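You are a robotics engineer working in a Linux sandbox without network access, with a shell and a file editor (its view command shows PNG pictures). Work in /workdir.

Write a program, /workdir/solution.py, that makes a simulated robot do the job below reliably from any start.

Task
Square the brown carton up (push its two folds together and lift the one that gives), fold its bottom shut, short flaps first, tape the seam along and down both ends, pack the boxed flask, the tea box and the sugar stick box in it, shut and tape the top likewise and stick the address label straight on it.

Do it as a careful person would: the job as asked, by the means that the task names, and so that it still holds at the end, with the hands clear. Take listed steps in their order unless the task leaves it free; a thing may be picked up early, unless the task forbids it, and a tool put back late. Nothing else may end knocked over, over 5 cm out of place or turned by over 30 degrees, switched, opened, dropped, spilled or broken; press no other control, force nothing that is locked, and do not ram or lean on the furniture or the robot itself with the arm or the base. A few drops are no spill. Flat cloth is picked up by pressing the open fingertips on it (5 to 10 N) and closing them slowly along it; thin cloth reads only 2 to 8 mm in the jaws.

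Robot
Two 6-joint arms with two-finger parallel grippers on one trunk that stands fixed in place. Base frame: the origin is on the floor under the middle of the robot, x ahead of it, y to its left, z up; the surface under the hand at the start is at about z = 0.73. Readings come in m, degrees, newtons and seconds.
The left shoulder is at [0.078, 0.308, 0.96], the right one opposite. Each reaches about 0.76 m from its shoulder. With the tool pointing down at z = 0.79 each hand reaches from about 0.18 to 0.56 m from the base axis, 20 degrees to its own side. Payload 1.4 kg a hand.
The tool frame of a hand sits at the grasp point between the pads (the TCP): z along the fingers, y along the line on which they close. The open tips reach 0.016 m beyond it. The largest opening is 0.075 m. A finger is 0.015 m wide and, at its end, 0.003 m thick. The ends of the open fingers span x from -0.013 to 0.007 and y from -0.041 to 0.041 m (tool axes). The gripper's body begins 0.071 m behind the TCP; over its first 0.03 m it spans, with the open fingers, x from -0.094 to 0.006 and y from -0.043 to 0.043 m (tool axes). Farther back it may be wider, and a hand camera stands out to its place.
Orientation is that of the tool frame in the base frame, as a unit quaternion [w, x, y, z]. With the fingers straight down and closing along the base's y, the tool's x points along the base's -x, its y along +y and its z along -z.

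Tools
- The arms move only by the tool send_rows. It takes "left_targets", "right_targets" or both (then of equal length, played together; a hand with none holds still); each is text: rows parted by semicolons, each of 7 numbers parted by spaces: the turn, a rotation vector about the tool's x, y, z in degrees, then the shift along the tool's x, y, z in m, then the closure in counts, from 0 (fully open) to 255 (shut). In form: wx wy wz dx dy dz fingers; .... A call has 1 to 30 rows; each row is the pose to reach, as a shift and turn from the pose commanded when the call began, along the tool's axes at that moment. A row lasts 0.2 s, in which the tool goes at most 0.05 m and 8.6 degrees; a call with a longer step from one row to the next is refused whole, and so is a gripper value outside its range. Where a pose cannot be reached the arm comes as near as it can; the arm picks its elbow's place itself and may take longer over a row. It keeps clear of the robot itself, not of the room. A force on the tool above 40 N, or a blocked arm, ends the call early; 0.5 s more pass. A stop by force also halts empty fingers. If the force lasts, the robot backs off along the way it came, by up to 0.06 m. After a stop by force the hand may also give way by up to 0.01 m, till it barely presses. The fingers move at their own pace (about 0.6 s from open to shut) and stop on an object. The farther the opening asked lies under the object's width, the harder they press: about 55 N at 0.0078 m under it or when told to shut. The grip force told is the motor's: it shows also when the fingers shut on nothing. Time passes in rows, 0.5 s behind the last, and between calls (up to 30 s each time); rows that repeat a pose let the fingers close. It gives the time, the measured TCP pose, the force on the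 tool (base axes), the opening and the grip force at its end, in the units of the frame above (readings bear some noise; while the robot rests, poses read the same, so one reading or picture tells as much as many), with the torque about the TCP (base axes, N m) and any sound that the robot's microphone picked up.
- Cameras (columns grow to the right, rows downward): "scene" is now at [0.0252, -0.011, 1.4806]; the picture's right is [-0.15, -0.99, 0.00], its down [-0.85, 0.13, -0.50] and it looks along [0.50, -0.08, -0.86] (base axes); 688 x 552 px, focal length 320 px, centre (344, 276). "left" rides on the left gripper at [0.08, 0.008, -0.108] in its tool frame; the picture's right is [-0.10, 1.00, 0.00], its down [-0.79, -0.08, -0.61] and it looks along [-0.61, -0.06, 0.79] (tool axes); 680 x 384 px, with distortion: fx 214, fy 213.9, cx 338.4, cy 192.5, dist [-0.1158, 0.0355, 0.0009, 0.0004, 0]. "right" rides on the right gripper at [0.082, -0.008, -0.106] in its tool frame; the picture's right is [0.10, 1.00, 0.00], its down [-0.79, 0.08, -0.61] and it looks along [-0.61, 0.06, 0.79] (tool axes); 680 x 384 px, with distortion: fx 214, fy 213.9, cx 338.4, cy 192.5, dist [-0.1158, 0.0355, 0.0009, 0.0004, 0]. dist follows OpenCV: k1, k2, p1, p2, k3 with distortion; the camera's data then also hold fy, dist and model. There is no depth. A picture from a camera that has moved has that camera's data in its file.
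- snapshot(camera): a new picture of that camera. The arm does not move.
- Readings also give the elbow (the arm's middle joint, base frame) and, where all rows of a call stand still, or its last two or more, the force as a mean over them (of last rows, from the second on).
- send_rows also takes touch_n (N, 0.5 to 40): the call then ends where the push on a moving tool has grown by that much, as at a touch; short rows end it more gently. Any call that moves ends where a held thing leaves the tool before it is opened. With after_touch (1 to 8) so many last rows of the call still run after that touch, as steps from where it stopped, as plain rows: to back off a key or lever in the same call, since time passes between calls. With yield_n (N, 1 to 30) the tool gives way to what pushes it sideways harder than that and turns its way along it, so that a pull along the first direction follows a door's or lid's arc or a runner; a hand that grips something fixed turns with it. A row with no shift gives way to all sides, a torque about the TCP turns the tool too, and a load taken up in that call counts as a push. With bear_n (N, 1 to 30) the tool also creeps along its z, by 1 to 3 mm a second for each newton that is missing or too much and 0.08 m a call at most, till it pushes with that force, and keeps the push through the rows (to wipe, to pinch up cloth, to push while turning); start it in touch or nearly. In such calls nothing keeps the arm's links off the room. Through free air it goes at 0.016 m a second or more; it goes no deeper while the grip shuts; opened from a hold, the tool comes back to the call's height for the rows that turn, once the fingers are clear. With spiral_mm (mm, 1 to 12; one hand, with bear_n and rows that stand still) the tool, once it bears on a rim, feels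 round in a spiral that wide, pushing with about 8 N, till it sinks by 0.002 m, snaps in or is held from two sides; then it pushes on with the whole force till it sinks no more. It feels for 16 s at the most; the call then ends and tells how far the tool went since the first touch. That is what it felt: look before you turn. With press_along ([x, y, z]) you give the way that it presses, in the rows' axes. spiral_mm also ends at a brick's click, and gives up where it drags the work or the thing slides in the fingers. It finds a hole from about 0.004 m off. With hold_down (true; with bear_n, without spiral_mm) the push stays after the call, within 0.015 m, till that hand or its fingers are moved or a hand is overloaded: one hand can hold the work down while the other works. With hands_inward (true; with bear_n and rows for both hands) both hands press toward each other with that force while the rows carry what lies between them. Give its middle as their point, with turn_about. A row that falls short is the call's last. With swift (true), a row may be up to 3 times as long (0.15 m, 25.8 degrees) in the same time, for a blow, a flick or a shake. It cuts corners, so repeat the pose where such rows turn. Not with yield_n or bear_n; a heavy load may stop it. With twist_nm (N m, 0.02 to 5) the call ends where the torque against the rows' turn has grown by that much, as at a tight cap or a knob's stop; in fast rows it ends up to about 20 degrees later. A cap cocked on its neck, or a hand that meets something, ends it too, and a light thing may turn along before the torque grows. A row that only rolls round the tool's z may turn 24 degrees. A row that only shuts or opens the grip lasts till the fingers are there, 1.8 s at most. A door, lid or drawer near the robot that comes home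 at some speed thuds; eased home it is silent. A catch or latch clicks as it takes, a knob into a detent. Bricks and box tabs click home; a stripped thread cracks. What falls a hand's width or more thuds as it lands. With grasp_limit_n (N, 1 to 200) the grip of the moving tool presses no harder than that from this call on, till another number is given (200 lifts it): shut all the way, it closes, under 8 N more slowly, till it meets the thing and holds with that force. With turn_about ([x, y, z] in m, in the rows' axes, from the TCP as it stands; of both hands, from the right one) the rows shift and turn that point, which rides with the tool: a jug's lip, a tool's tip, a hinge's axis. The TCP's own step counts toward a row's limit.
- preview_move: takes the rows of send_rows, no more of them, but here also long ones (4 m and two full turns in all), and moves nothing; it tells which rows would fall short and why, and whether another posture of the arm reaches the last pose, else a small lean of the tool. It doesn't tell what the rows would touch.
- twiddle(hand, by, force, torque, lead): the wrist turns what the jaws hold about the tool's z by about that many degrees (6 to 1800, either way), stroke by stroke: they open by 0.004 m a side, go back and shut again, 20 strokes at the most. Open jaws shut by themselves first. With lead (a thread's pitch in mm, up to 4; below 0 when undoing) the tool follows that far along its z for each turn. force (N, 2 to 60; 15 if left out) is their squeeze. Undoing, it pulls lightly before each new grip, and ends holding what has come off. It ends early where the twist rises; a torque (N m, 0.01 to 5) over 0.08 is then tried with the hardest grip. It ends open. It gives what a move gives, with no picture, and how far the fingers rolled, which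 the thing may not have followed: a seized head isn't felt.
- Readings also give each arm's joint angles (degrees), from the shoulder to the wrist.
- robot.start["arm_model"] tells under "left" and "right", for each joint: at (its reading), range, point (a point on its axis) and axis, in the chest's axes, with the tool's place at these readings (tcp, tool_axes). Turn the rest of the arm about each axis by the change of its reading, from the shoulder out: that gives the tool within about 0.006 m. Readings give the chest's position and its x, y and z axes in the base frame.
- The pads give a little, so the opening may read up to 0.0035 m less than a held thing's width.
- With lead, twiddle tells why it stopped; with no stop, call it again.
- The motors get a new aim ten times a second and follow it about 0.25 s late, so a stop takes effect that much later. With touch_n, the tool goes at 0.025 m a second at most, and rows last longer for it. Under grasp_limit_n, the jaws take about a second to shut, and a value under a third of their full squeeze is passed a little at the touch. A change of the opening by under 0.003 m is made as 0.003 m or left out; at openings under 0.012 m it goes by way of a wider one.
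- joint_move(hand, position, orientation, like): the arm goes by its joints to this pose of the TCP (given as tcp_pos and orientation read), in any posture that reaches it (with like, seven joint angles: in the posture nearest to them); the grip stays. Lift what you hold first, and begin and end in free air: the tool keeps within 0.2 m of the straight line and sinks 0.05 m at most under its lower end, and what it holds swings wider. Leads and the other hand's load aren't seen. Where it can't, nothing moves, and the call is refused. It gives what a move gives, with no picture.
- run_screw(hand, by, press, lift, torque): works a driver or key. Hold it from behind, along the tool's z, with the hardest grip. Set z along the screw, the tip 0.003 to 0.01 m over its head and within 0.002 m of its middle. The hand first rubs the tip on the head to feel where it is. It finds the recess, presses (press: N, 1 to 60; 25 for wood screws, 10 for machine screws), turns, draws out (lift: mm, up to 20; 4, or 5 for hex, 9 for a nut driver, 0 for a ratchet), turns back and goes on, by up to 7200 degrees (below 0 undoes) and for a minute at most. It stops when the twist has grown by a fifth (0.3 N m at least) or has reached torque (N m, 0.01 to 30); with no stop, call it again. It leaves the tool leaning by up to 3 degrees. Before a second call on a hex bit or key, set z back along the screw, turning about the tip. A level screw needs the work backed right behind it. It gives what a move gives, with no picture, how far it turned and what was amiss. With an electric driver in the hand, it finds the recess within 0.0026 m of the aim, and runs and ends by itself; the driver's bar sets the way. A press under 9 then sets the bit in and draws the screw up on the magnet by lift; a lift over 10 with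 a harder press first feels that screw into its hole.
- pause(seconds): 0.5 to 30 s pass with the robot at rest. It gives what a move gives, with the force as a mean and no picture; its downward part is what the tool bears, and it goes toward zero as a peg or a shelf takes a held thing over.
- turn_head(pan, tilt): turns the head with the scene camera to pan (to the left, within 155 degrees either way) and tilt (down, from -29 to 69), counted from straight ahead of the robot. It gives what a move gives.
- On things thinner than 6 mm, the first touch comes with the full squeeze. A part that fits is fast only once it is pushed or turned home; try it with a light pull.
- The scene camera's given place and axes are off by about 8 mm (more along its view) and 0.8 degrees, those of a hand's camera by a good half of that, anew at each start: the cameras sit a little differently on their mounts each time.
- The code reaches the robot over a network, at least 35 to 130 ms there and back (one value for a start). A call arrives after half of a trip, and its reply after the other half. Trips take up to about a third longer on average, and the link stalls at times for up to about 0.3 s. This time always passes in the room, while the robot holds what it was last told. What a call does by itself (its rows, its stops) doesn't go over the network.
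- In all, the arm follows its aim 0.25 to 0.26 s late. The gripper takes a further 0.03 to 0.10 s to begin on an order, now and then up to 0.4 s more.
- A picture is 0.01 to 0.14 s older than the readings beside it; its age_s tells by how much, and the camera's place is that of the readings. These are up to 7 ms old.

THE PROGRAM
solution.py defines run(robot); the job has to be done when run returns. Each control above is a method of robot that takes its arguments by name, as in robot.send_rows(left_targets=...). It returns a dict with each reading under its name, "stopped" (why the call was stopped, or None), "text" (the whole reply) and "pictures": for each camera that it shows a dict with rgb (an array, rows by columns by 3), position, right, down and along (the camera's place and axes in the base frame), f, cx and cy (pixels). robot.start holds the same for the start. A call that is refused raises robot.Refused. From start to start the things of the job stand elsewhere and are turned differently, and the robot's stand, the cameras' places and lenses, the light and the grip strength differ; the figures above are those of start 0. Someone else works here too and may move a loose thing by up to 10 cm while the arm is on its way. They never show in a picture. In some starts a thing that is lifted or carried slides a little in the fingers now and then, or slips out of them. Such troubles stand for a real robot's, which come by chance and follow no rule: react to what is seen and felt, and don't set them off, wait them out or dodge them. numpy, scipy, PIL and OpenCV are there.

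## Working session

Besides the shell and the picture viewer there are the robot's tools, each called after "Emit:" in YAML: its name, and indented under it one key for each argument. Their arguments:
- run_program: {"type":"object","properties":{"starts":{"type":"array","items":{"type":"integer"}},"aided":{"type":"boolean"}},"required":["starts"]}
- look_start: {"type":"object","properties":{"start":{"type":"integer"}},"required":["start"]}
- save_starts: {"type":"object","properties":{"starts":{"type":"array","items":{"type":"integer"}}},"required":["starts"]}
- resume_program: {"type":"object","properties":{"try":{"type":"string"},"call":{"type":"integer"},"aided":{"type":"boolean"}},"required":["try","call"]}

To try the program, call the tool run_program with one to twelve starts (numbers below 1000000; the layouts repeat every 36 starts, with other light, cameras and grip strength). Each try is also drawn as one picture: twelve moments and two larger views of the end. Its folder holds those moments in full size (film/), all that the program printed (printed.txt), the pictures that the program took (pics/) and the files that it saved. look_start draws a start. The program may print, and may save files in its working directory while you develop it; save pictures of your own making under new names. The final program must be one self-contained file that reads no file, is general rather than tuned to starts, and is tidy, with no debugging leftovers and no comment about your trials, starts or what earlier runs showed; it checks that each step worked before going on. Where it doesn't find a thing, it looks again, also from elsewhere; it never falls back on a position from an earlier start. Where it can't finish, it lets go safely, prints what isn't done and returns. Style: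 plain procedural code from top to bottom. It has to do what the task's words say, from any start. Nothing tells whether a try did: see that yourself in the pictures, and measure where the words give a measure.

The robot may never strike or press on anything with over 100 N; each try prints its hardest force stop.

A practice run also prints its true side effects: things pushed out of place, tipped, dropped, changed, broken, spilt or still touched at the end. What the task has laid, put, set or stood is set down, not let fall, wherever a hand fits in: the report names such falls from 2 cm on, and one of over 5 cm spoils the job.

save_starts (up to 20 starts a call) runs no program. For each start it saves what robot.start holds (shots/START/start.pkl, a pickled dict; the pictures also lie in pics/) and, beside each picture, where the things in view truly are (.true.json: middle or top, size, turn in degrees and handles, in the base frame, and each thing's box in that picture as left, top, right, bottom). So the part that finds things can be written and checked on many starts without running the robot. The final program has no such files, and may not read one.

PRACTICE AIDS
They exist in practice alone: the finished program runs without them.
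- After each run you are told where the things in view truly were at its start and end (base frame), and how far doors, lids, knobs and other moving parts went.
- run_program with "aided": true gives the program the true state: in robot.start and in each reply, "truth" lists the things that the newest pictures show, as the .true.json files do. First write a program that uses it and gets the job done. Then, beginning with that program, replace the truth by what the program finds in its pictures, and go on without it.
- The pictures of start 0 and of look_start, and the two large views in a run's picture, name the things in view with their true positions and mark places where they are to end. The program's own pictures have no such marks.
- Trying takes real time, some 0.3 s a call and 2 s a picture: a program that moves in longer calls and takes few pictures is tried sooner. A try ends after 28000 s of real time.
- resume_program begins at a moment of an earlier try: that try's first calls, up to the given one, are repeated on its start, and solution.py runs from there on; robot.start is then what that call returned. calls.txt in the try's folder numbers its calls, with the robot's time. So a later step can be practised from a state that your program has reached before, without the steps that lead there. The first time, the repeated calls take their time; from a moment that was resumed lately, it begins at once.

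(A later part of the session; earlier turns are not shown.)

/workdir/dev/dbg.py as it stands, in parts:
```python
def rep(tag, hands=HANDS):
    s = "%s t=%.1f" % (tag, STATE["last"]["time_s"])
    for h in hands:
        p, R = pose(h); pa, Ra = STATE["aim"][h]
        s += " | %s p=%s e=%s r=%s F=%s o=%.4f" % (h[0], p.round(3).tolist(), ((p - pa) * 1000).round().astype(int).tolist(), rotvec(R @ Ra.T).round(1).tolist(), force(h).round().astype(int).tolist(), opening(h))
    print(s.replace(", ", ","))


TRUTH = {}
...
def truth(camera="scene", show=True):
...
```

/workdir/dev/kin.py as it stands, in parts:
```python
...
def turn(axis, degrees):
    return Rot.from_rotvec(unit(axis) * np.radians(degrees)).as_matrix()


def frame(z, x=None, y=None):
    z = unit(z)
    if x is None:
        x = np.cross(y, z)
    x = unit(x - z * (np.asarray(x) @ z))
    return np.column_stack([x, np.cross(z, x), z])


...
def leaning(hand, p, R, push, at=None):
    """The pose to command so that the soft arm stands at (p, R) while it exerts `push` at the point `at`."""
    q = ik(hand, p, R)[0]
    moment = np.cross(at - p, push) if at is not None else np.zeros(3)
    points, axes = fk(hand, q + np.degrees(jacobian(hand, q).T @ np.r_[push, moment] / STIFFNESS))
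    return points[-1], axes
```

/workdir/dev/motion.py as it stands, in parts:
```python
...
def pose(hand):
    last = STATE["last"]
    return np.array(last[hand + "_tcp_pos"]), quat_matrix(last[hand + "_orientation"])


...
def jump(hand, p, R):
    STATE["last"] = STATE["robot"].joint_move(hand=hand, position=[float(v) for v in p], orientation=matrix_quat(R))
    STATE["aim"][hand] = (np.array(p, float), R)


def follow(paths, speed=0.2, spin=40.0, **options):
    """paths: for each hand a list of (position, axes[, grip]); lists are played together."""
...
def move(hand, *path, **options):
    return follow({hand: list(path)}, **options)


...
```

```bash
cd /workdir/dev; cat kin.py motion.py dbg.py steps.py ex2.py
```

```text
import numpy as np
from scipy.spatial.transform import Rotation as Rot
np.set_printoptions(precision=4, suppress=True, linewidth=160)

SIDE = {"left": 1.0, "right": -1.0}
LIMITS = np.array([[-148, 173], [-88, 118], [2, 175], [-88, 88], [2, 178], [-118, 118]], float)
X, Y, Z = np.eye(3)


def unit(v):
    v = np.asarray(v, float)
    return v / np.linalg.norm(v)


def turn(axis, degrees):
    return Rot.from_rotvec(unit(axis) * np.radians(degrees)).as_matrix()


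def frame(z, x=None, y=None):
    z = unit(z)
    if x is None:
        x = np.cross(y, z)
    x = unit(x - z * (np.asarray(x) @ z))
    return np.column_stack([x, np.cross(z, x), z])


def quat_matrix(q):
    return Rot.from_quat([q[1], q[2], q[3], q[0]]).as_matrix()


def matrix_quat(m):
    x, y, z, w = Rot.from_matrix(m).as_quat()
    return [float(w), float(x), float(y), float(z)]


def fk(hand, q):
    """points: shoulder, elbow, wrist pitch, wrist centre, tcp; and the tool axes"""
    s = -SIDE[hand]
    r1 = turn(Z, s * q[0])
    p1 = np.array([0.06, 0.3 * SIDE[hand], 0.96]) + r1 @ [0.02, 0, 0]
    r2 = r1 @ turn(Y, q[1])
    p2 = p1 + r2 @ [0, 0, 0.264]
    r3 = r2 @ turn(Y, q[2] - 90)
    p3 = p2 + r3 @ [0.245, 0, 0.06]
    r4 = r3 @ turn(Y, q[3] - 90)
    p4 = p3 + r4 @ [0, 0, -0.074]
    r6 = r4 @ turn(X, -s * (q[4] - 90)) @ turn(Z, -s * q[5])
    return [p1, p2, p3, p4, p4 + r6 @ [-0.044, 0, -0.1663]], r6 @ np.diag([-1.0, 1, -1])


def ik(hand, p, R):
    """joint angles (elbow up) and margin to the limits in degrees; negative when out of reach"""
    s = -SIDE[hand]
    w = p - R @ [0.044, 0, 0.1663] - np.array([0.06, 0.3 * SIDE[hand], 0.96])
    yaw = np.degrees(np.arctan2(w[1], w[0]))
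    r1 = turn(Z, yaw)
    local = r1.T @ R @ np.diag([-1.0, 1, -1])
    z = -local[:, 2]
    pitch = np.arctan2(-z[2], z[0])
    if pitch < -np.pi / 2:
        pitch += 2 * np.pi
    side = np.degrees(np.arcsin(np.clip(z[1], -1, 1)))
    a = np.hypot(w[0], w[1]) - 0.02 - 0.074 * np.cos(pitch)
    b = w[2] + 0.074 * np.sin(pitch)
    d, l1, l2 = np.hypot(a, b), 0.264, np.hypot(0.245, 0.06)
    c = np.clip((l1 * l1 + d * d - l2 * l2) / (2 * l1 * d), -1, 1)
    e = np.clip((d * d - l1 * l1 - l2 * l2) / (2 * l1 * l2), -1, 1)
    q2 = 90 - np.degrees(np.arctan2(b, a) + np.arccos(c))
    q3 = np.degrees(np.arccos(e) + np.arctan2(0.06, 0.245))
    q4 = np.degrees(pitch) - q2 - q3 + 90
    rest = (turn(Y, np.degrees(pitch) - 90) @ turn(X, side)).T @ local
    q = np.array([s * yaw, q2, q3, q4, 90 - s * side, -s * np.degrees(np.arctan2(rest[1, 0], rest[0, 0]))])
    margin = min((q - LIMITS[:, 0]).min(), (LIMITS[:, 1] - q).min(), (l1 + l2 - d) * 1000)
    return q, margin


STIFFNESS = np.array([80.0, 80, 80, 10, 10, 10])


def jacobian(hand, q):
    (p1, p2, p3, p4, tcp), R = fk(hand, q)
    s = -SIDE[hand]
    across = turn(Z, s * q[0]) @ Y
    ahead = turn(Z, s * q[0]) @ turn(Y, q[1] + q[2] + q[3] - 180) @ X
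    joints = [(np.array([0.06, 0.3 * SIDE[hand], 0.96]), s * Z), (p1, across), (p2, across), (p3, across),
              (p4, -s * ahead), (p4, s * R[:, 2])]
    return np.array([np.r_[np.cross(a, tcp - p), a] for p, a in joints]).T


def leaning(hand, p, R, push, at=None):
    """The pose to command so that the soft arm stands at (p, R) while it exerts `push` at the point `at`."""
    q = ik(hand, p, R)[0]
    moment = np.cross(at - p, push) if at is not None else np.zeros(3)
    points, axes = fk(hand, q + np.degrees(jacobian(hand, q).T @ np.r_[push, moment] / STIFFNESS))
    return points[-1], axes

STATE = {}
LOG = []
HANDS = ("left", "right")


class Trouble(Exception):
    pass


def tool(yaw, pitch, roll=0.0):
    return turn(Z, yaw) @ turn(Y, pitch - 90) @ np.diag([-1.0, 1, -1]) @ turn(Z, roll)


def begin(robot):
    STATE.update(robot=robot, last=robot.start, aim={}, grip={})
    for hand in HANDS:
        STATE["aim"][hand] = pose(hand)
        STATE["grip"][hand] = 0 if robot.start[hand + "_opening"] > 0.072 else 255


def pose(hand):
    last = STATE["last"]
    return np.array(last[hand + "_tcp_pos"]), quat_matrix(last[hand + "_orientation"])


def force(hand):
    return np.array(STATE["last"][hand + "_wrist_force"])


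def opening(hand):
    return STATE["last"][hand + "_opening"]


def counts(width):
    return int(round(np.clip(255 * (1 - width / 0.075), 0, 255)))


def rotvec(m):
    return np.degrees(Rot.from_matrix(m).as_rotvec())


def jump(hand, p, R):
    STATE["last"] = STATE["robot"].joint_move(hand=hand, position=[float(v) for v in p], orientation=matrix_quat(R))
    STATE["aim"][hand] = (np.array(p, float), R)


def follow(paths, speed=0.2, spin=40.0, **options):
    """paths: for each hand a list of (position, axes[, grip]); lists are played together."""
    rows = {hand: [] for hand in paths}
    now = {hand: STATE["aim"][hand] + (STATE["grip"][hand],) for hand in paths}
    for k in range(max(len(path) for path in paths.values())):
        goal, n = {}, 1
        for hand, path in paths.items():
            way = path[min(k, len(path) - 1)]
            goal[hand] = (np.asarray(way[0], float), way[1], way[2] if len(way) > 2 else now[hand][2])
            far = np.linalg.norm(goal[hand][0] - now[hand][0]) / (0.2 * speed)
            wide = np.linalg.norm(rotvec(now[hand][1].T @ way[1])) / (0.2 * spin)
            n = max(n, int(np.ceil(max(far, wide) - 1e-6)))
        for hand in paths:
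            (p0, R0, _), (p1, R1, grip) = now[hand], goal[hand]
            w = Rot.from_matrix(R0.T @ R1).as_rotvec()
            for i in range(1, n + 1):
                rows[hand].append((p0 + (p1 - p0) * i / n, R0 @ Rot.from_rotvec(w * i / n).as_matrix(), grip))
        now = goal
    total = len(rows[next(iter(rows))])
    for hand in rows:
        worst = min((ik(hand, p, R)[1], i) for i, (p, R, _) in enumerate(rows[hand]))
        if worst[0] < 0:
            print("REACH", hand, worst, total, rows[hand][worst[1]][0], ik(hand, *rows[hand][worst[1]][:2])[0])
    size = int(np.ceil(total / np.ceil(total / 30)))
    for first in range(0, total, size):
        texts = {}
        for hand in rows:
            p0, R0 = STATE["aim"][hand]
            texts[hand + "_targets"] = "; ".join(
                "%.3f %.3f %.3f %.5f %.5f %.5f %d" % (*rotvec(R0.T @ R), *(R0.T @ (p - p0)), grip)
                for p, R, grip in rows[hand][first:first + size])
        reply = STATE["last"] = STATE["robot"].send_rows(**texts, **options)
        for hand in rows:
            p, R, STATE["grip"][hand] = rows[hand][first:first + size][-1]
            STATE["aim"][hand] = pose(hand) if reply["stopped"] else (p, R)
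        LOG.append(({k: v for k, v in reply.items() if k not in ("pictures", "truth", "text")}, dict(STATE["aim"])))
        if reply["stopped"]:
            print("STOP", reply["stopped"])
            return reply["stopped"]
    return None


def move(hand, *path, **options):
    return follow({hand: list(path)}, **options)


def set_grip(hand, grip, **options):
    p, R = STATE["aim"][hand]
    return move(hand, (p, R, grip), **options)


def rep(tag, hands=HANDS):
    s = "%s t=%.1f" % (tag, STATE["last"]["time_s"])
    for h in hands:
        p, R = pose(h); pa, Ra = STATE["aim"][h]
        s += " | %s p=%s e=%s r=%s F=%s o=%.4f" % (h[0], p.round(3).tolist(), ((p - pa) * 1000).round().astype(int).tolist(), rotvec(R @ Ra.T).round(1).tolist(), force(h).round().astype(int).tolist(), opening(h))
    print(s.replace(", ", ","))


TRUTH = {}
SHOTS = []


def truth(camera="scene", show=True):
    r = STATE["robot"].snapshot(camera=camera)
    seen = {t["name"].replace("brown carton ", ""): t for t in r.get("truth", [])}
    TRUTH.update(seen)
    SHOTS.append((camera, {k: v for k, v in STATE["last"].items() if k not in ("pictures", "truth", "text")}, seen))
    if show:
        s = "  ".join("%s=%d" % ("".join(w[0] for w in n.split()[:2]) if "back" not in n else "k" + n.split()[1][0], t["now"]) for n, t in sorted(seen.items()) if "now" in t)
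        c = seen.get("brown carton")
        s = " ".join(w for w in s.split() if not w.endswith("=0") and w[:2] not in ("kw", "rw")) if "lw" in s else s
        print("   T:", s, (c["centre"], c["yaw"], c["tilt"]) if c else "")
    return r["pictures"][camera]


def run(robot):
    begin(robot)
    for t in robot.start.get("truth", []):
        TRUTH[t["name"].replace("brown carton ", "")] = t
    try:
        main(robot)
    finally:
        dump()


def park():
    for hand in HANDS:
        s = SIDE[hand]
        jump(hand, [0.2, 0.58 * s, 1.02], tool(60 * s, 75))


def dump():
    import pickle
    pickle.dump((LOG, SHOTS), open("log.pkl", "wb"))


def offset(hand):
    """joint lag: commanded minus measured"""
    return ik(hand, *STATE["aim"][hand])[0] - ik(hand, *pose(hand))[0]


def with_lag(hand, p, R, lag):
    points, axes = fk(hand, ik(hand, p, R)[0] + lag)
    return points[-1], axes


def heading(degrees):
    return np.array([np.cos(np.radians(degrees)), np.sin(np.radians(degrees)), 0.0])


def shift_item(name, x, y, yaw):
    t = TRUTH[name]
    c = np.array(t["centre"]); length, width, height = t["size"]
    c[2] = 0.73 + max(0.022, height - 0.02)
    goal = np.array([x, y, c[2]])
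    best = max((min(ik("left", c, tool(a, 90 - b))[1], ik("left", c + 0.08 * Z, tool(a, 90 - b))[1], ik("left", goal + 0.08 * Z, tool(yaw, 90 - b))[1], 15) - 0.1 * abs(b - 10), a, b)
               for a in (t["yaw"], t["yaw"] + 180) for b in range(-10, 50, 5))
    R, Rg = tool(best[1], 90 - best[2]), tool(yaw, 90 - best[2])
    jump("left", c + 0.08 * Z, R)
    move("left", (c + 0.04 * Z, R, counts(width + 0.02)), (c, R), speed=0.1)
    move("left", (c, R, 255), grasp_limit_n=12)
    rep("grip " + name, ["left"])
    move("left", (c + 0.075 * Z, R), (goal + 0.075 * Z, Rg)); rep("carry", ["left"])
    move("left", (goal - 0.002 * Z, Rg), speed=0.08)
    move("left", (goal, Rg, counts(width + 0.02)))
    move("left", (goal + 0.08 * Z, Rg))


def drag(x, y, yaw):
    c = TRUTH["brown carton"]
    a = c["yaw"] + 90
    p = np.array(c["centre"]) - 0.04 * heading(a + 90); p[2] = 0.744 + 0.015
    g = np.array([x, y, p[2]]) - 0.04 * heading(yaw + 90)
    R, Rg = tool(a, 75), tool(yaw, 75)
    jump("right", p + 0.06 * Z, R)
    move("right", (p + 0.01 * Z, R, 0), leaning("right", p, R, -5 * Z), speed=0.08); rep("press", ["right"])
    d = unit(g - p)
    move("right", leaning("right", g, Rg, -5 * Z + 2.5 * d), speed=0.08, spin=20); rep("dragged", ["right"])
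    move("right", (pose("right")[0] + 0.08 * Z, Rg))


def square(top=118):
    c = TRUTH["brown carton"]
    u = turn(Z, c["yaw"] + 90) @ X; v = np.cross(Z, u)
    fl = np.array(c["centre"]) + 0.12 * v; fl[2] = 0.73
    fr = fl - 0.41 * v
    down = turn(v, -20) @ frame(-Z, x=-u)
    RL = turn(u, -47) @ down; RR = turn(u, 45) @ down
    tipl = np.array([0, 0, 0.016]); tipr = np.array([0, -0.039, 0.016])
    pl = fl + 0.018 * v - RL @ tipl
    pr = fr - 0.02 * v - RR @ tipr
    jump("left", pl + 0.1 * Z, RL); jump("right", pr + 0.1 * Z, RR)
    follow({"left": [(pl + 0.02 * Z, RL, 255)], "right": [(pr + 0.02 * Z, RR, 0)]}, grasp_limit_n=200)
    follow({"left": [(pl - 0.006 * Z, RL)], "right": [(pr - 0.006 * Z, RR)]}, speed=0.03); rep("touch"); print(pl, pr)
    pl[2] = pose("left")[0][2]; pr[2] = pose("right")[0][2]
    follow({"left": [leaning("left", pl - 0.018 * v, RL, -4 * v - 2 * Z)], "right": [leaning("right", pr + 0.02 * v, RR, 4 * v - 1 * Z)]}, speed=0.04); rep("push"); truth()
    pl = pose("left")[0]; pr = pose("right")[0]
    def fold(a):
        return 0.17 * ((1 - np.cos(np.radians(a))) * v + np.sin(np.radians(a)) * Z)
    lift = 0.41 * ((1 - np.cos(np.radians(15))) * v + np.sin(np.radians(15)) * Z)
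    d = unit(0.41 * v - lift)
    for f in (4, 7, 10, 13):
        follow({"left": [leaning("left", pl, RL, -f * v - 2 * Z)], "right": [leaning("right", pr + lift, RR, f * d + 0.7 * Z)]}, speed=0.06); rep("f %d" % f); truth()
    for a in (55, 75, 90, 105, top):
        d = unit(0.41 * v - fold(a))
        follow({"left": [leaning("left", pl, RL, -3 * v - 2 * Z)], "right": [leaning("right", pr + fold(a), RR, 3.5 * d)]}, speed=0.06); rep("arc %d" % a); truth()
    p = pose("right")[0]
    move("right", (p - 0.06 * v + 0.01 * Z, RR), (p - 0.16 * v + 0.04 * Z, RR), speed=0.06); truth()
    move("left", (pl + 0.04 * v + 0.02 * Z, RL), (pl + 0.1 * v + 0.12 * Z, RL)); truth()


def main(robot):
    truth()
    c = TRUTH["brown carton"]
    u = turn(Z, c["yaw"] + 90) @ X; v = np.cross(Z, u)
    fl = np.array(c["centre"]) + 0.12 * v; fl[2] = 0.73
    fr = fl - 0.41 * v
    down = turn(v, -20) @ frame(-Z, x=-u)
    RL = turn(u, -47) @ down; RR = turn(u, 25) @ down
    tipl = np.array([0, 0, 0.016]); tipr = np.array([0, -0.039, 0.016])
    pl = fl + 0.018 * v - RL @ tipl
    pr = fr - 0.02 * v - RR @ tipr
    jump("left", pl + 0.1 * Z, RL); jump("right", pr + 0.1 * Z, RR)
    follow({"left": [(pl + 0.02 * Z, RL, 255)], "right": [(pr + 0.02 * Z, RR, 0)]}, grasp_limit_n=200)
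    follow({"left": [(pl - 0.006 * Z, RL)], "right": [(pr - 0.006 * Z, RR)]}, speed=0.03); rep("touch"); print(pl, pr)
    pl[2] = pose("left")[0][2]; pr[2] = pose("right")[0][2]
    follow({"left": [leaning("left", pl - 0.018 * v, RL, -4 * v - 4 * Z)], "right": [leaning("right", pr + 0.02 * v, RR, 5 * v - 1 * Z)]}, speed=0.04); rep("push"); truth()
    pl = pose("left")[0]; pr = pose("right")[0]
    def fold(a):
        return 0.17 * ((1 - np.cos(np.radians(a))) * v + np.sin(np.radians(a)) * Z)
    lift = 0.41 * ((1 - np.cos(np.radians(18))) * v + np.sin(np.radians(18)) * Z)
    d = unit(0.41 * v - lift)
    for f in (5, 9, 12, 15, 18, 21, 25):
        follow({"left": [leaning("left", pl, RL, -0.7 * f * v - (3 + 0.4 * f) * Z)], "right": [leaning("right", pr + lift, RR, f * d + 0.7 * Z)]}, speed=0.06); rep("f %d" % f); truth()
        if TRUTH["left wall"]["now"] > 10:
            break
    for a in (60, 75, 90, 105, 118):
        d = unit(0.41 * v - fold(a))
        R = turn(u, min(20, a - 50)) @ RR
        follow({"left": [leaning("left", pl, RL, -3 * v - 3 * Z)], "right": [leaning("right", pr + fold(a), R, 3.5 * d)]}, speed=0.06); rep("arc %d" % a); truth()
    p = pose("right")[0]
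    move("right", (p - 0.06 * v + 0.01 * Z, R), (p - 0.14 * v + 0.04 * Z, R), speed=0.06); truth()
    move("left", (pl + 0.04 * v + 0.02 * Z, RL), (pl + 0.1 * v + 0.12 * Z, RL)); truth()
    robot.pause(seconds=10); truth()
```

Emit:
resume_program:
  try: "012_start22"
  call: 31
  aided: true

```text
start 22: the program ran to its end; ended at 89 s after 37 calls; force stops 2, the hardest at 45 N; side effects: none; picture: runs/013_start22/film.png
truly, at the start (base frame, m): brown carton middle [0.445, -0.163, 0.732], turned -85.0 degrees; boxed flask middle [0.38, 0.192, 0.757], turned -95.0 degrees; brown carton inside top [0.401, -0.167, 0.818], turned -85.0 degrees; tea box middle [0.498, 0.166, 0.751], turned -114.0 degrees; sugar stick box middle [0.627, 0.003, 0.747], turned 144.0 degrees; address label middle [0.614, 0.207, 0.805], turned -104.0 degrees; brown carton left bottom flap middle [0.353, -0.136, 0.739], turned to 0.0 degrees (shut 90.0, open 0.0); brown carton front bottom flap middle [0.352, -0.171, 0.732], turned to 0.0 degrees (shut 90.0, open 0.0); brown carton left wall middle [0.442, -0.128, 0.739], turned to 2.0 degrees (shut 90.0, open 0.0); brown carton back bottom flap middle [0.366, -0.34, 0.742], turned to 0.0 degrees (shut 90.0, open 0.0); brown carton left top flap middle [0.532, -0.12, 0.739], turned to 0.0 degrees (shut 90.0, open 0.0); brown carton back wall middle [0.459, -0.332, 0.742], turned to 178.0 degrees (shut 90.0, open 0.0); brown carton front top flap middle [0.539, -0.155, 0.732], turned to 0.0 degrees (shut 90.0, open 0.0); brown carton back top flap middle [0.553, -0.324, 0.742], turned to 0.0 degrees (shut 90.0, open 0.0)
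truly, at the end (base frame, m): brown carton middle [0.411, -0.099, 0.732], turned -83.0 degrees; boxed flask middle [0.392, 0.387, 0.757], turned 174.0 degrees; brown carton inside top [0.367, -0.105, 0.818], turned -83.0 degrees; tea box middle [0.491, 0.168, 0.751], turned -120.0 degrees; sugar stick box middle [0.491, 0.302, 0.747], turned 177.0 degrees; address label middle [0.608, 0.232, 0.805], turned -118.0 degrees; brown carton left wall middle [0.407, -0.063, 0.744], turned to 6.0 degrees (shut 90.0, open 0.0); brown carton back wall middle [0.433, -0.266, 0.753], turned to 174.0 degrees (shut 90.0, open 0.0); brown carton right wall middle [0.438, -0.302, 0.741], turned to 6.0 degrees (shut 90.0, open 0.0); brown carton left bottom flap middle [0.318, -0.075, 0.745], turned to -0.8 degrees (shut 90.0, open 0.0); brown carton left top flap middle [0.496, -0.052, 0.744], turned to -0.0 degrees (shut 90.0, open 0.0); brown carton back top flap middle [0.526, -0.254, 0.753], turned to 0.0 degrees (shut 90.0, open 0.0); brown carton right bottom flap middle [0.349, -0.313, 0.74], turned to -0.3 degrees (shut 90.0, open 0.0); brown carton back bottom flap middle [0.34, -0.279, 0.753], turned to 0.0 degrees (shut 90.0, open 0.0); brown carton front bottom flap middle [0.318, -0.111, 0.732], turned to 0.8 degrees (shut 90.0, open 0.0); brown carton front top flap middle [0.505, -0.087, 0.732], turned to 0.1 degrees (shut 90.0, open 0.0)
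truly, parts that move: brown carton left bottom flap turns from 90 (shut) to 0 (open) degrees: 0 at the start, -0.8 to 0 on the way, -0.8 at the end; brown carton front bottom flap turns from 90 (shut) to 0 (open) degrees: 0 at the start, 0 to 3.1 on the way, 0.8 at the end; brown carton left wall turns from 90 (shut) to 0 (open) degrees: 2 at the start, 2 to 60.8 on the way, 6 at the end; brown carton back bottom flap turns from 90 (shut) to 0 (open) degrees: 0 at the start, 0 to 0 on the way, 0 at the end; brown carton left top flap turns from 90 (shut) to 0 (open) degrees: 0 at the start, 0 to 0 on the way, -0 at the end; brown carton back wall turns from 90 (shut) to 0 (open) degrees: 178 at the start, 119.2 to 178 on the way, 174 at the end; brown carton front top flap turns from 90 (shut) to 0 (open) degrees: 0 at the start, 0 to 0.1 on the way, 0.1 at the end; brown carton back top flap turns from 90 (shut) to 0 (open) degrees: 0 at the start, 0 to 0 on the way, 0 at the end
.8,-5.0,-1.2] F=[-3,-7,1] o=0.0750
   T: lw=2 ([0.409, -0.097, 0.773], -83.0, 20)
f 15 t=61.0 | l p=[0.39,0.027,0.747] e=[20,11,11] r=[-0.0,-3.0,3.1] F=[-2,8,8] o=0.0000 | r p=[0.429,-0.328,0.891] e=[24,-46,-5] r=[-10.2,-7.0,-1.3] F=[3,-10,3] o=0.0750
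   T: lw=2 ([0.409, -0.097, 0.773], -83.0, 20)
f 18 t=62.2 | l p=[0.39,0.027,0.747] e=[22,14,11] r=[0.4,-3.0,3.7] F=[-2,11,9] o=0.0000 | r p=[0.43,-0.327,0.891] e=[32,-56,-7] r=[-12.6,-9.0,-1.6] F=[3,-14,4] o=0.0750
   T: lw=2 ([0.409, -0.097, 0.773], -83.0, 20)
f 21 t=63.3 | l p=[0.391,0.027,0.746] e=[25,18,10] r=[0.9,-3.2,4.3] F=[-4,13,12] o=0.0000 | r p=[0.429,-0.326,0.892] e=[37,-65,-9] r=[-14.9,-10.9,-1.6] F=[0,-14,5] o=0.0750
   T: lw=2 ([0.408, -0.097, 0.773], -83.0, 20)
f 25 t=64.4 | l p=[0.39,0.025,0.747] e=[28,21,9] r=[1.4,-3.3,5.0] F=[-1,13,11] o=0.0000 | r p=[0.407,-0.282,0.896] e=[25,-35,-9] r=[-9.5,-8.3,0.1] F=[-1,-2,2] o=0.0750
   T: lw=60 ([0.396, -0.107, 0.739], -87.0, 3)
arc 60 t=65.9 | l p=[0.391,0.025,0.747] e=[7,0,6] r=[-0.4,-1.8,0.4] F=[1,0,0] o=0.0000 | r p=[0.422,-0.27,0.907] e=[-1,-2,-3] r=[-0.3,0.5,-0.0] F=[-2,0,0] o=0.0750
   T: lw=32 ([0.404, -0.104, 0.764], -83.0, 16)
arc 75 t=67.5 | l p=[0.391,0.026,0.747] e=[7,0,6] r=[-0.4,-1.7,0.5] F=[1,2,2] o=0.0000 | r p=[0.424,-0.256,0.916] e=[6,-25,-10] r=[-6.4,-0.9,-2.1] F=[-1,-5,0] o=0.0750
   T: fb=1 lw=36 ([0.408, -0.102, 0.767], -83.0, 16)
arc 90 t=69.0 | l p=[0.391,0.027,0.747] e=[7,2,6] r=[-0.5,-1.5,0.5] F=[-2,4,5] o=0.0000 | r p=[0.424,-0.236,0.925] e=[12,-48,-5] r=[-10.3,-3.0,-3.7] F=[0,-16,8] o=0.0750
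   T: fb=3 lw=44 ([0.41, -0.098, 0.77], -81.0, 17)
STOP stopped in row 4 (right hand): the force on the tool passed its limit at 42 N (the readings are from after the stop); the commanded pose is now the measured one
arc 105 t=70.7 | l p=[0.393,0.032,0.747] e=[0,0,0] r=[0.0,0.0,0.0] F=[-2,5,4] o=0.0000 | r p=[0.416,-0.234,0.935] e=[0,0,0] r=[0.0,0.0,0.0] F=[0,-2,0] o=0.0750
   T: fb=1 lw=38 ([0.405, -0.093, 0.777], -85.0, 20)
STOP stopped in row 9 (right hand): the force on the tool passed its limit at 45 N (the readings are from after the stop); the commanded pose is now the measured one
arc 118 t=73.0 | l p=[0.394,0.038,0.747] e=[0,0,0] r=[0.0,0.0,0.0] F=[0,4,1] o=0.0000 | r p=[0.423,-0.229,0.933] e=[0,0,0] r=[0.0,0.0,0.0] F=[-1,-2,1] o=0.0750
   T: fb=1 lw=39 ([0.408, -0.089, 0.773], -84.0, 20)
   T: lw=6 ([0.411, -0.099, 0.732], -83.0, 0)
   T: lw=6 ([0.411, -0.099, 0.732], -83.0, 0)
   T: lw=6 ([0.411, -0.099, 0.732], -83.0, 0)
```

View /workdir/start0/pics/000_scene.png

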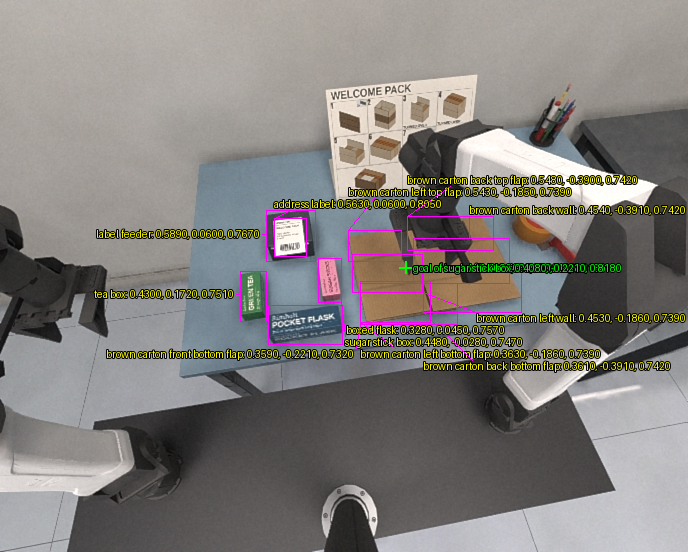

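View /workdir/runs/013_start22/film.png

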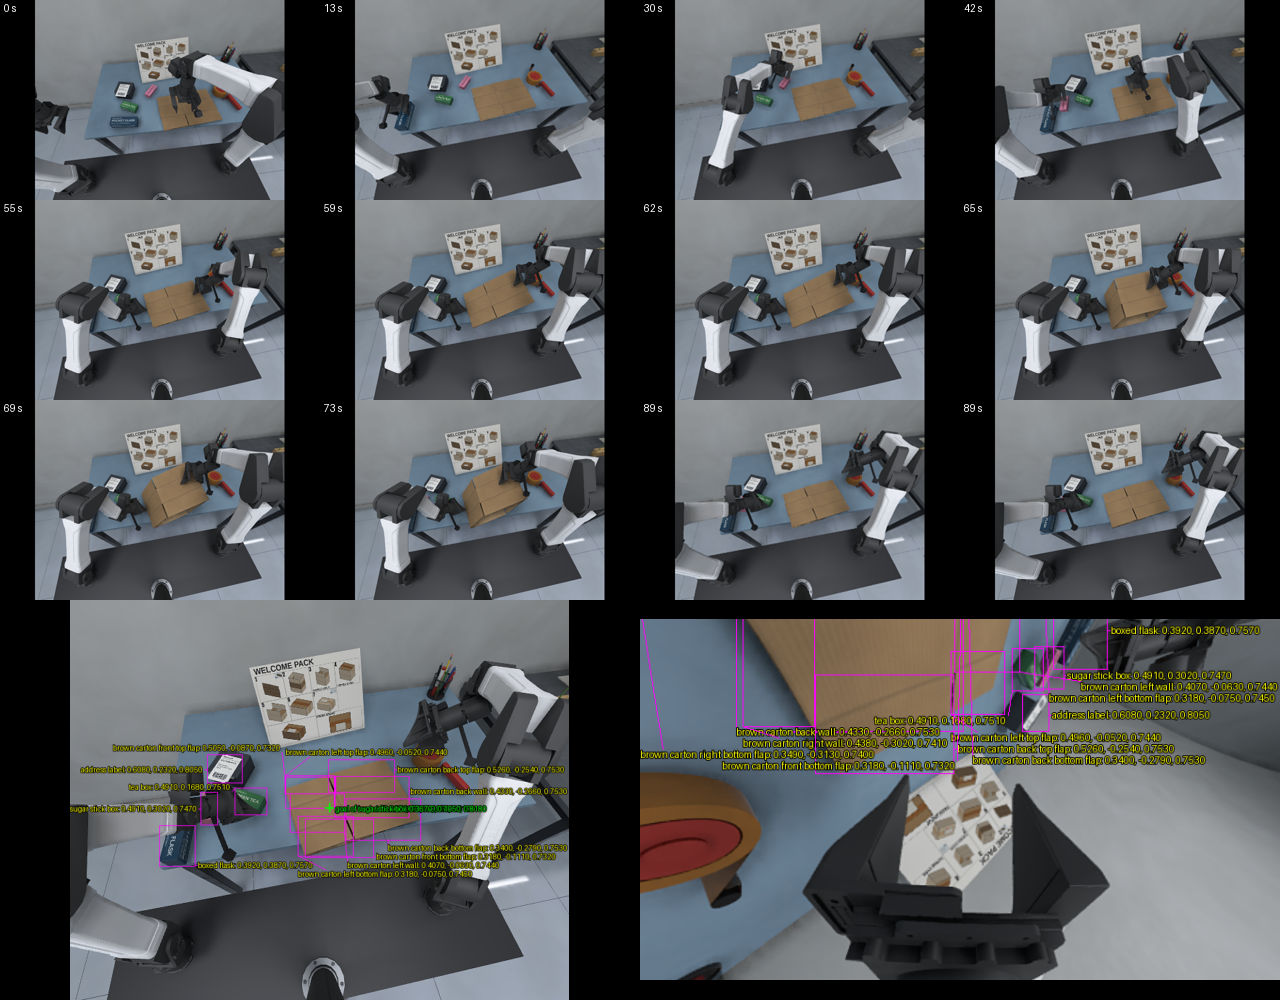

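```bash
cd /workdir; cat runs/013_start22/printed.txt | head -20; ls runs/013_start22/pics | head -50
```

```text
   T: lw=2 ([0.413, -0.108, 0.732], -82.0, 0)
touch t=52.8 | l p=[0.39,0.037,0.746] e=[3,-2,12] r=[-1.8,-0.8,-0.8] F=[-4,3,7] o=0.0000 | r p=[0.448,-0.389,0.763] e=[2,-2,9] r=[-0.1,0.2,-0.2] F=[-2,1,7] o=0.0748
[0.3868 0.0388 0.7403] [ 0.4467 -0.387   0.7601]
push t=54.8 | l p=[0.391,0.027,0.747] e=[11,9,8] r=[-0.5,-1.8,1.7] F=[-3,8,7] o=0.0000 | r p=[0.442,-0.363,0.764] e=[13,-21,1] r=[-3.8,-2.9,-0.8] F=[-4,-2,3] o=0.0750
   T: lw=2 ([0.412, -0.104, 0.732], -82.0, 0)
f 5 t=57.7 | l p=[0.391,0.028,0.746] e=[14,-1,13] r=[-1.6,-2.7,1.0] F=[-1,2,4] o=0.0000 | r p=[0.432,-0.336,0.886] e=[3,-14,-6] r=[-3.8,-0.8,-0.4] F=[0,-3,-1] o=0.0750
   T: lw=2 ([0.409, -0.098, 0.77], -83.0, 19)
f 9 t=58.8 | l p=[0.391,0.028,0.746] e=[16,4,13] r=[-0.9,-2.9,1.7] F=[-2,6,6] o=0.0000 | r p=[0.431,-0.33,0.888] e=[11,-25,-4] r=[-5.6,-3.0,-1.1] F=[1,-5,0] o=0.0750
   T: lw=2 ([0.409, -0.097, 0.772], -83.0, 20)
f 12 t=59.9 | l p=[0.391,0.027,0.746] e=[18,7,12] r=[-0.5,-2.9,2.4] F=[-1,8,8] o=0.0000 | r p=[0.43,-0.328,0.891] e=[18,-35,-3] r=[-7.8,-5.0,-1.2] F=[-3,-7,1] o=0.0750
   T: lw=2 ([0.409, -0.097, 0.773], -83.0, 20)
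f 15 t=61.0 | l p=[0.39,0.027,0.747] e=[20,11,11] r=[-0.0,-3.0,3.1] F=[-2,8,8] o=0.0000 | r p=[0.429,-0.328,0.891] e=[24,-46,-5] r=[-10.2,-7.0,-1.3] F=[3,-10,3] o=0.0750
   T: lw=2 ([0.409, -0.097, 0.773], -83.0, 20)
f 18 t=62.2 | l p=[0.39,0.027,0.747] e=[22,14,11] r=[0.4,-3.0,3.7] F=[-2,11,9] o=0.0000 | r p=[0.43,-0.327,0.891] e=[32,-56,-7] r=[-12.6,-9.0,-1.6] F=[3,-14,4] o=0.0750
   T: lw=2 ([0.409, -0.097, 0.773], -83.0, 20)
f 21 t=63.3 | l p=[0.391,0.027,0.746] e=[25,18,10] r=[0.9,-3.2,4.3] F=[-4,13,12] o=0.0000 | r p=[0.429,-0.326,0.892] e=[37,-65,-9] r=[-14.9,-10.9,-1.6] F=[0,-14,5] o=0.0750
   T: lw=2 ([0.408, -0.097, 0.773], -83.0, 20)
f 25 t=64.4 | l p=[0.39,0.025,0.747] e=[28,21,9] r=[1.4,-3.3,5.0] F=[-1,13,11] o=0.0000 | r p=[0.407,-0.282,0.896] e=[25,-35,-9] r=[-9.5,-8.3,0.1] F=[-1,-2,2] o=0.0750
   T: lw=60 ([0.396, -0.107, 0.739], -87.0, 3)
arc 60 t=65.9 | l p=[0.391,0.025,0.747] e=[7,0,6] r=[-0.4,-1.8,0.4] F=[1,0,0] o=0.0000 | r p=[0.422,-0.27,0.907] e=[-1,-2,-3] r=[-0.3,0.5,-0.0] F=[-2,0,0] o=0.0750
040_scene.json
040_scene.png
047_scene.json
047_scene.png
049_scene.json
049_scene.png
051_scene.json
051_scene.png
053_scene.json
053_scene.png
055_scene.json
055_scene.png
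057_scene.json
057_scene.png
059_scene.json
059_scene.png
061_scene.json
061_scene.png
063_scene.json
063_scene.png
065_scene.json
065_scene.png
067_scene.json
067_scene.png
069_scene.json
069_scene.png
071_scene.json
071_scene.png
073_scene.json
073_scene.png
075_scene.json
075_scene.png
078_scene.json
078_scene.png
```

```bash
cd /workdir/dev
cat > ex3.py <<'E'


def main(robot):
    truth()
    c = TRUTH["brown carton"]
    u = turn(Z, c["yaw"] + 90) @ X; v = np.cross(Z, u)
    fl = np.array(c["centre"]) + 0.12 * v; fl[2] = 0.73
    fr = fl - 0.41 * v
    down = turn(v, -20) @ frame(-Z, x=-u)
    RL = turn(u, -47) @ down
    tipl = np.array([0, 0, 0.016])
    pl = fl + 0.018 * v - RL @ tipl
    spot = np.array([0.007, 0, 0.006])
    def right(A, length, tilt, lean, f, up=0.0):
        d = -np.cos(np.radians(tilt)) * v + np.sin(np.radians(tilt)) * Z
        R = turn(u, -lean) @ frame(-Z, x=v)
        C = A + length * d
        return leaning("right", C - R @ spot, R, -f * d + up * Z, C)
    RR = frame(-Z, x=v)
    pr = fr - 0.02 * v - RR @ [0.007, 0, 0.016]
    jump("left", pl + 0.1 * Z, RL); jump("right", pr + 0.1 * Z, RR)
    follow({"left": [(pl + 0.02 * Z, RL, 255)], "right": [(pr + 0.02 * Z, RR, 60)]}, grasp_limit_n=200)
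    follow({"left": [(pl - 0.006 * Z, RL)], "right": [(pr - 0.004 * Z, RR)]}, speed=0.03); rep("touch")
    pl[2] = pose("left")[0][2]; pr[2] = pose("right")[0][2]
    follow({"left": [leaning("left", pl - 0.018 * v, RL, -4 * v - 4 * Z)], "right": [leaning("right", pr + 0.02 * v, RR, 6 * v - 1 * Z)]}, speed=0.04); rep("push")
    pl = pose("left")[0]; p, R = pose("right")
    A = p + R @ spot + 0.41 * v
    print("A", A, fl)
    follow({"left": [leaning("left", pl, RL, -4 * v - 4 * Z)], "right": [right(A, 0.41, t, t, 6, 0.4) for t in (5, 10, 15, 20, 25, 30)]}, speed=0.1); rep("tilt", ["right"]); truth()
    for f in (9, 12, 15, 18, 21, 25):
        follow({"left": [leaning("left", pl, RL, -0.5 * f * v - (3 + 0.2 * f) * Z)], "right": [right(A, 0.41, 30, 30, f, 0.4)]}, speed=0.06); rep("f %d" % f, ["right"]); truth()
        if TRUTH["left wall"]["now"] > 10:
            break
    def arc(a):
        x, z = 0.237 + 0.167 * np.cos(np.radians(a)), 0.167 * np.sin(np.radians(a))
        tilt = np.degrees(np.arctan2(z, x))
        return right(A, np.hypot(x, z), tilt, min(tilt, 30), 3)
    for a in (70, 90, 105):
        follow({"left": [leaning("left", pl, RL, -2 * v - 3 * Z)], "right": [arc(a)]}, speed=0.06); rep("arc %d" % a, ["right"]); truth()
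    for a in (90, 75, 60, 45):
        move("right", arc(a), speed=0.06); rep("back %d" % a, ["right"]); truth()
    p, R = pose("right")
    move("right", (p - 0.06 * v + 0.03 * Z, R), speed=0.06); truth()
    robot.pause(seconds=10); truth()
E
cat > build.sh <<'E'
#!/bin/bash
cd /workdir/dev; cat kin.py motion.py dbg.py steps.py "$@" > ../solution.py; python -m py_compile ../solution.py
E
chmod +x build.sh; ./build.sh ex3.py
```

```text
(no output)
```

Emit:
resume_program:
  try: "012_start22"
  call: 31
  aided: true

```text
start 22: the program ran to its end; ended at 89 s after 38 calls; force stops 0; side effects: none; picture: runs/014_start22/film.png
truly, at the start (base frame, m): brown carton middle [0.445, -0.163, 0.732], turned -85.0 degrees; boxed flask middle [0.38, 0.192, 0.757], turned -95.0 degrees; brown carton inside top [0.401, -0.167, 0.818], turned -85.0 degrees; tea box middle [0.498, 0.166, 0.751], turned -114.0 degrees; sugar stick box middle [0.627, 0.003, 0.747], turned 144.0 degrees; address label middle [0.614, 0.207, 0.805], turned -104.0 degrees; brown carton left bottom flap middle [0.353, -0.136, 0.739], turned to 0.0 degrees (shut 90.0, open 0.0); brown carton front bottom flap middle [0.352, -0.171, 0.732], turned to 0.0 degrees (shut 90.0, open 0.0); brown carton left wall middle [0.442, -0.128, 0.739], turned to 2.0 degrees (shut 90.0, open 0.0); brown carton back bottom flap middle [0.366, -0.34, 0.742], turned to 0.0 degrees (shut 90.0, open 0.0); brown carton left top flap middle [0.532, -0.12, 0.739], turned to 0.0 degrees (shut 90.0, open 0.0); brown carton back wall middle [0.459, -0.332, 0.742], turned to 178.0 degrees (shut 90.0, open 0.0); brown carton front top flap middle [0.539, -0.155, 0.732], turned to 0.0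 degrees (shut 90.0, open 0.0); brown carton back top flap middle [0.553, -0.324, 0.742], turned to 0.0 degrees (shut 90.0, open 0.0)
truly, at the end (base frame, m): brown carton middle [0.407, -0.103, 0.732], turned -81.0 degrees; boxed flask middle [0.392, 0.387, 0.757], turned 174.0 degrees; brown carton inside top [0.363, -0.109, 0.818], turned -81.0 degrees; tea box middle [0.491, 0.168, 0.751], turned -120.0 degrees; sugar stick box middle [0.491, 0.302, 0.747], turned 177.0 degrees; address label middle [0.608, 0.232, 0.805], turned -118.0 degrees; brown carton left wall middle [0.399, -0.049, 0.787], turned to 37.9 degrees (shut 90.0, open 0.0); brown carton left top flap middle [0.488, -0.036, 0.787], turned to 0.0 degrees (shut 90.0, open 0.0); brown carton left bottom flap middle [0.31, -0.063, 0.787], turned to 0.0 degrees (shut 90.0, open 0.0); brown carton front top flap middle [0.5, -0.088, 0.732], turned to 0.4 degrees (shut 90.0, open 0.0); brown carton front bottom flap middle [0.314, -0.117, 0.732], turned to 0.5 degrees (shut 90.0, open 0.0); brown carton back wall middle [0.427, -0.235, 0.84], turned to 142.1 degrees (shut 90.0, open 0.0); brown carton right bottom flap middle [0.347, -0.302, 0.784], turned to -0.0 degrees (shut 90.0, open 0.0); brown carton back top flap middle [0.52, -0.221, 0.84], turned to 0.0 degrees (shut 90.0, open 0.0); brown carton back bottom flap middle [0.335, -0.249, 0.84], turned to 0.0 degrees (shut 90.0, open 0.0); red tape gun middle [0.531, -0.549, 0.759], turned 14.0 degrees
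truly, parts that move: brown carton left bottom flap turns from 90 (shut) to 0 (open) degrees: 0 at the start, 0 to 0 on the way, 0 at the end; brown carton front bottom flap turns from 90 (shut) to 0 (open) degrees: 0 at the start, 0 to 0.5 on the way, 0.5 at the end; brown carton left wall turns from 90 (shut) to 0 (open) degrees: 2 at the start, 2 to 107.9 on the way, 37.9 at the end; brown carton back bottom flap turns from 90 (shut) to 0 (open) degrees: 0 at the start, 0 to 0 on the way, 0 at the end; brown carton left top flap turns from 90 (shut) to 0 (open) degrees: 0 at the start, 0 to 0 on the way, 0 at the end; brown carton back wall turns from 90 (shut) to 0 (open) degrees: 178 at the start, 72.1 to 178 on the way, 142.1 at the end; brown carton front top flap turns from 90 (shut) to 0 (open) degrees: 0 at the start, 0 to 0.4 on the way, 0.4 at the end; brown carton back top flap turns from 90 (shut) to 0 (open) degrees: 0 at the start, 0 to 0 on the way, 0 at the end
   T: lw=2 ([0.413, -0.108, 0.732], -82.0, 0)
touch t=52.9 | l p=[0.389,0.036,0.746] e=[3,-3,11] r=[-1.9,-1.0,-0.9] F=[-3,4,7] o=0.0000 | r p=[0.459,-0.423,0.746] e=[2,-1,5] r=[-0.4,-0.3,0.2] F=[-2,-1,3] o=0.0568
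push t=54.9 | l p=[0.392,0.029,0.747] e=[12,11,8] r=[-0.3,-1.4,2.1] F=[-3,9,7] o=0.0000 | r p=[0.452,-0.396,0.747] e=[14,-25,2] r=[-3.9,-2.9,-1.9] F=[4,-8,1] o=0.0568
A [0.3943 0.0177 0.7416] [0.3963 0.0108 0.73  ]
tilt t=57.9 | r p=[0.446,-0.332,0.95] e=[8,-22,5] r=[-4.3,-2.3,-2.0] F=[-4,-5,-1] o=0.0571
   T: lw=2 ([0.406, -0.087, 0.791], -81.0, 30)
f 9 t=59.0 | r p=[0.445,-0.33,0.951] e=[12,-32,12] r=[-6.9,-3.7,-2.6] F=[0,-7,2] o=0.0571
   T: lw=2 ([0.405, -0.087, 0.791], -81.0, 30)
f 12 t=60.1 | r p=[0.444,-0.33,0.951] e=[16,-45,16] r=[-9.5,-5.0,-3.4] F=[6,-7,5] o=0.0571
   T: lw=2 ([0.405, -0.087, 0.791], -81.0, 30)
f 15 t=61.2 | r p=[0.443,-0.329,0.951] e=[20,-57,20] r=[-12.3,-6.5,-3.8] F=[4,-11,6] o=0.0571
   T: lw=2 ([0.405, -0.087, 0.791], -81.0, 30)
f 18 t=62.3 | r p=[0.443,-0.328,0.951] e=[25,-68,23] r=[-14.9,-7.7,-4.3] F=[0,-13,6] o=0.0571
   T: lw=2 ([0.405, -0.087, 0.791], -81.0, 30)
f 21 t=63.5 | r p=[0.443,-0.326,0.951] e=[30,-80,26] r=[-17.4,-9.1,-4.8] F=[4,-15,8] o=0.0571
   T: lw=2 ([0.405, -0.087, 0.791], -81.0, 30)
f 25 t=64.6 | r p=[0.443,-0.325,0.95] e=[38,-95,28] r=[-20.9,-11.0,-5.3] F=[2,-18,10] o=0.0571
   T: lw=2 ([0.405, -0.087, 0.791], -81.0, 30)
arc 70 t=66.3 | r p=[0.434,-0.273,0.908] e=[2,-9,6] r=[-2.2,-0.6,-0.7] F=[1,-2,2] o=0.0571
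   T: lw=72 ([0.404, -0.103, 0.733], -81.0, 1)
arc 90 t=68.0 | r p=[0.425,-0.218,0.916] e=[-1,-10,5] r=[-1.7,-0.2,-0.2] F=[-2,-2,0] o=0.0571
   T: lw=92 ([0.405, -0.103, 0.733], -80.0, 1)
arc 105 t=69.5 | r p=[0.418,-0.173,0.911] e=[-2,-8,5] r=[-1.4,0.2,-0.1] F=[-2,-3,0] o=0.0571
   T: lw=107 ([0.405, -0.103, 0.734], -80.0, 1)
back 90 t=71.0 | r p=[0.427,-0.21,0.914] e=[1,-2,2] r=[-0.9,0.1,-0.3] F=[1,0,1] o=0.0571
   T: lw=96 ([0.406, -0.103, 0.733], -80.0, 1)
back 75 t=72.6 | r p=[0.435,-0.252,0.911] e=[4,-2,5] r=[-0.8,-0.8,-0.1] F=[6,1,3] o=0.0571
   T: lw=81 ([0.406, -0.103, 0.733], -80.0, 1)
back 60 t=74.1 | r p=[0.442,-0.296,0.896] e=[7,-6,6] r=[-1.9,-1.9,-0.4] F=[2,-1,2] o=0.0571
   T: lw=65 ([0.407, -0.104, 0.732], -81.0, 0)
back 45 t=75.7 | r p=[0.448,-0.332,0.872] e=[8,-8,8] r=[-2.1,-2.2,-0.6] F=[-1,-1,2] o=0.0571
   T: lw=51 ([0.407, -0.103, 0.732], -81.0, 0)
   T: lw=37 ([0.407, -0.103, 0.732], -81.0, 0)
   T: lw=37 ([0.407, -0.103, 0.732], -81.0, 0)
```

```bash
cd /workdir/dev
python - <<'E'
s=open('ex3.py').read()
s=s.replace('''for f in (9, 12, 15, 18, 21, 25):
        follow({"left": [leaning("left", pl, RL, -0.5 * f * v - (3 + 0.2 * f) * Z)], "right": [right(A, 0.41, 30, 30, f, 0.4)]}''','''for f in (6, 9, 12, 15, 18, 21, 25):
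        follow({"left": [leaning("left", pl, RL, -0.3 * f * v - (3 + 0.2 * f) * Z)], "right": [right(A, 0.41, 30, 45, f, 0.4)]}''')
i=s.index('    for a in (90, 75, 60, 45)')
s=s[:i]+'''    move("left", (pl + 0.06 * v + 0.03 * Z, RL), (pl + 0.2 * v + 0.15 * Z, RL)); truth()
    for a in (120, 135, 150, 160):
        x, z = 0.237 + 0.167 * np.cos(np.radians(a)), 0.167 * np.sin(np.radians(a))
        R = turn(u, -30) @ frame(-Z, x=v)
        C = A - x * v + z * Z
        move("right", leaning("right", C - R @ spot, R, 1 * v - 3 * Z), speed=0.06); rep("arc %d" % a, ["right"]); truth()
    for a in (150, 135, 120, 105, 90, 75):
        x, z = 0.237 + 0.167 * np.cos(np.radians(a)), 0.167 * np.sin(np.radians(a))
        C = A - x * v + z * Z
        move("right", (C - R @ spot, R), speed=0.06); truth()
    p, R = pose("right")
    move("right", (p - 0.06 * v + 0.03 * Z, R), speed=0.06); truth()
'''
open('ex4.py','w').write(s)
E
./build.sh ex4.py
```

```text
(no output)
```

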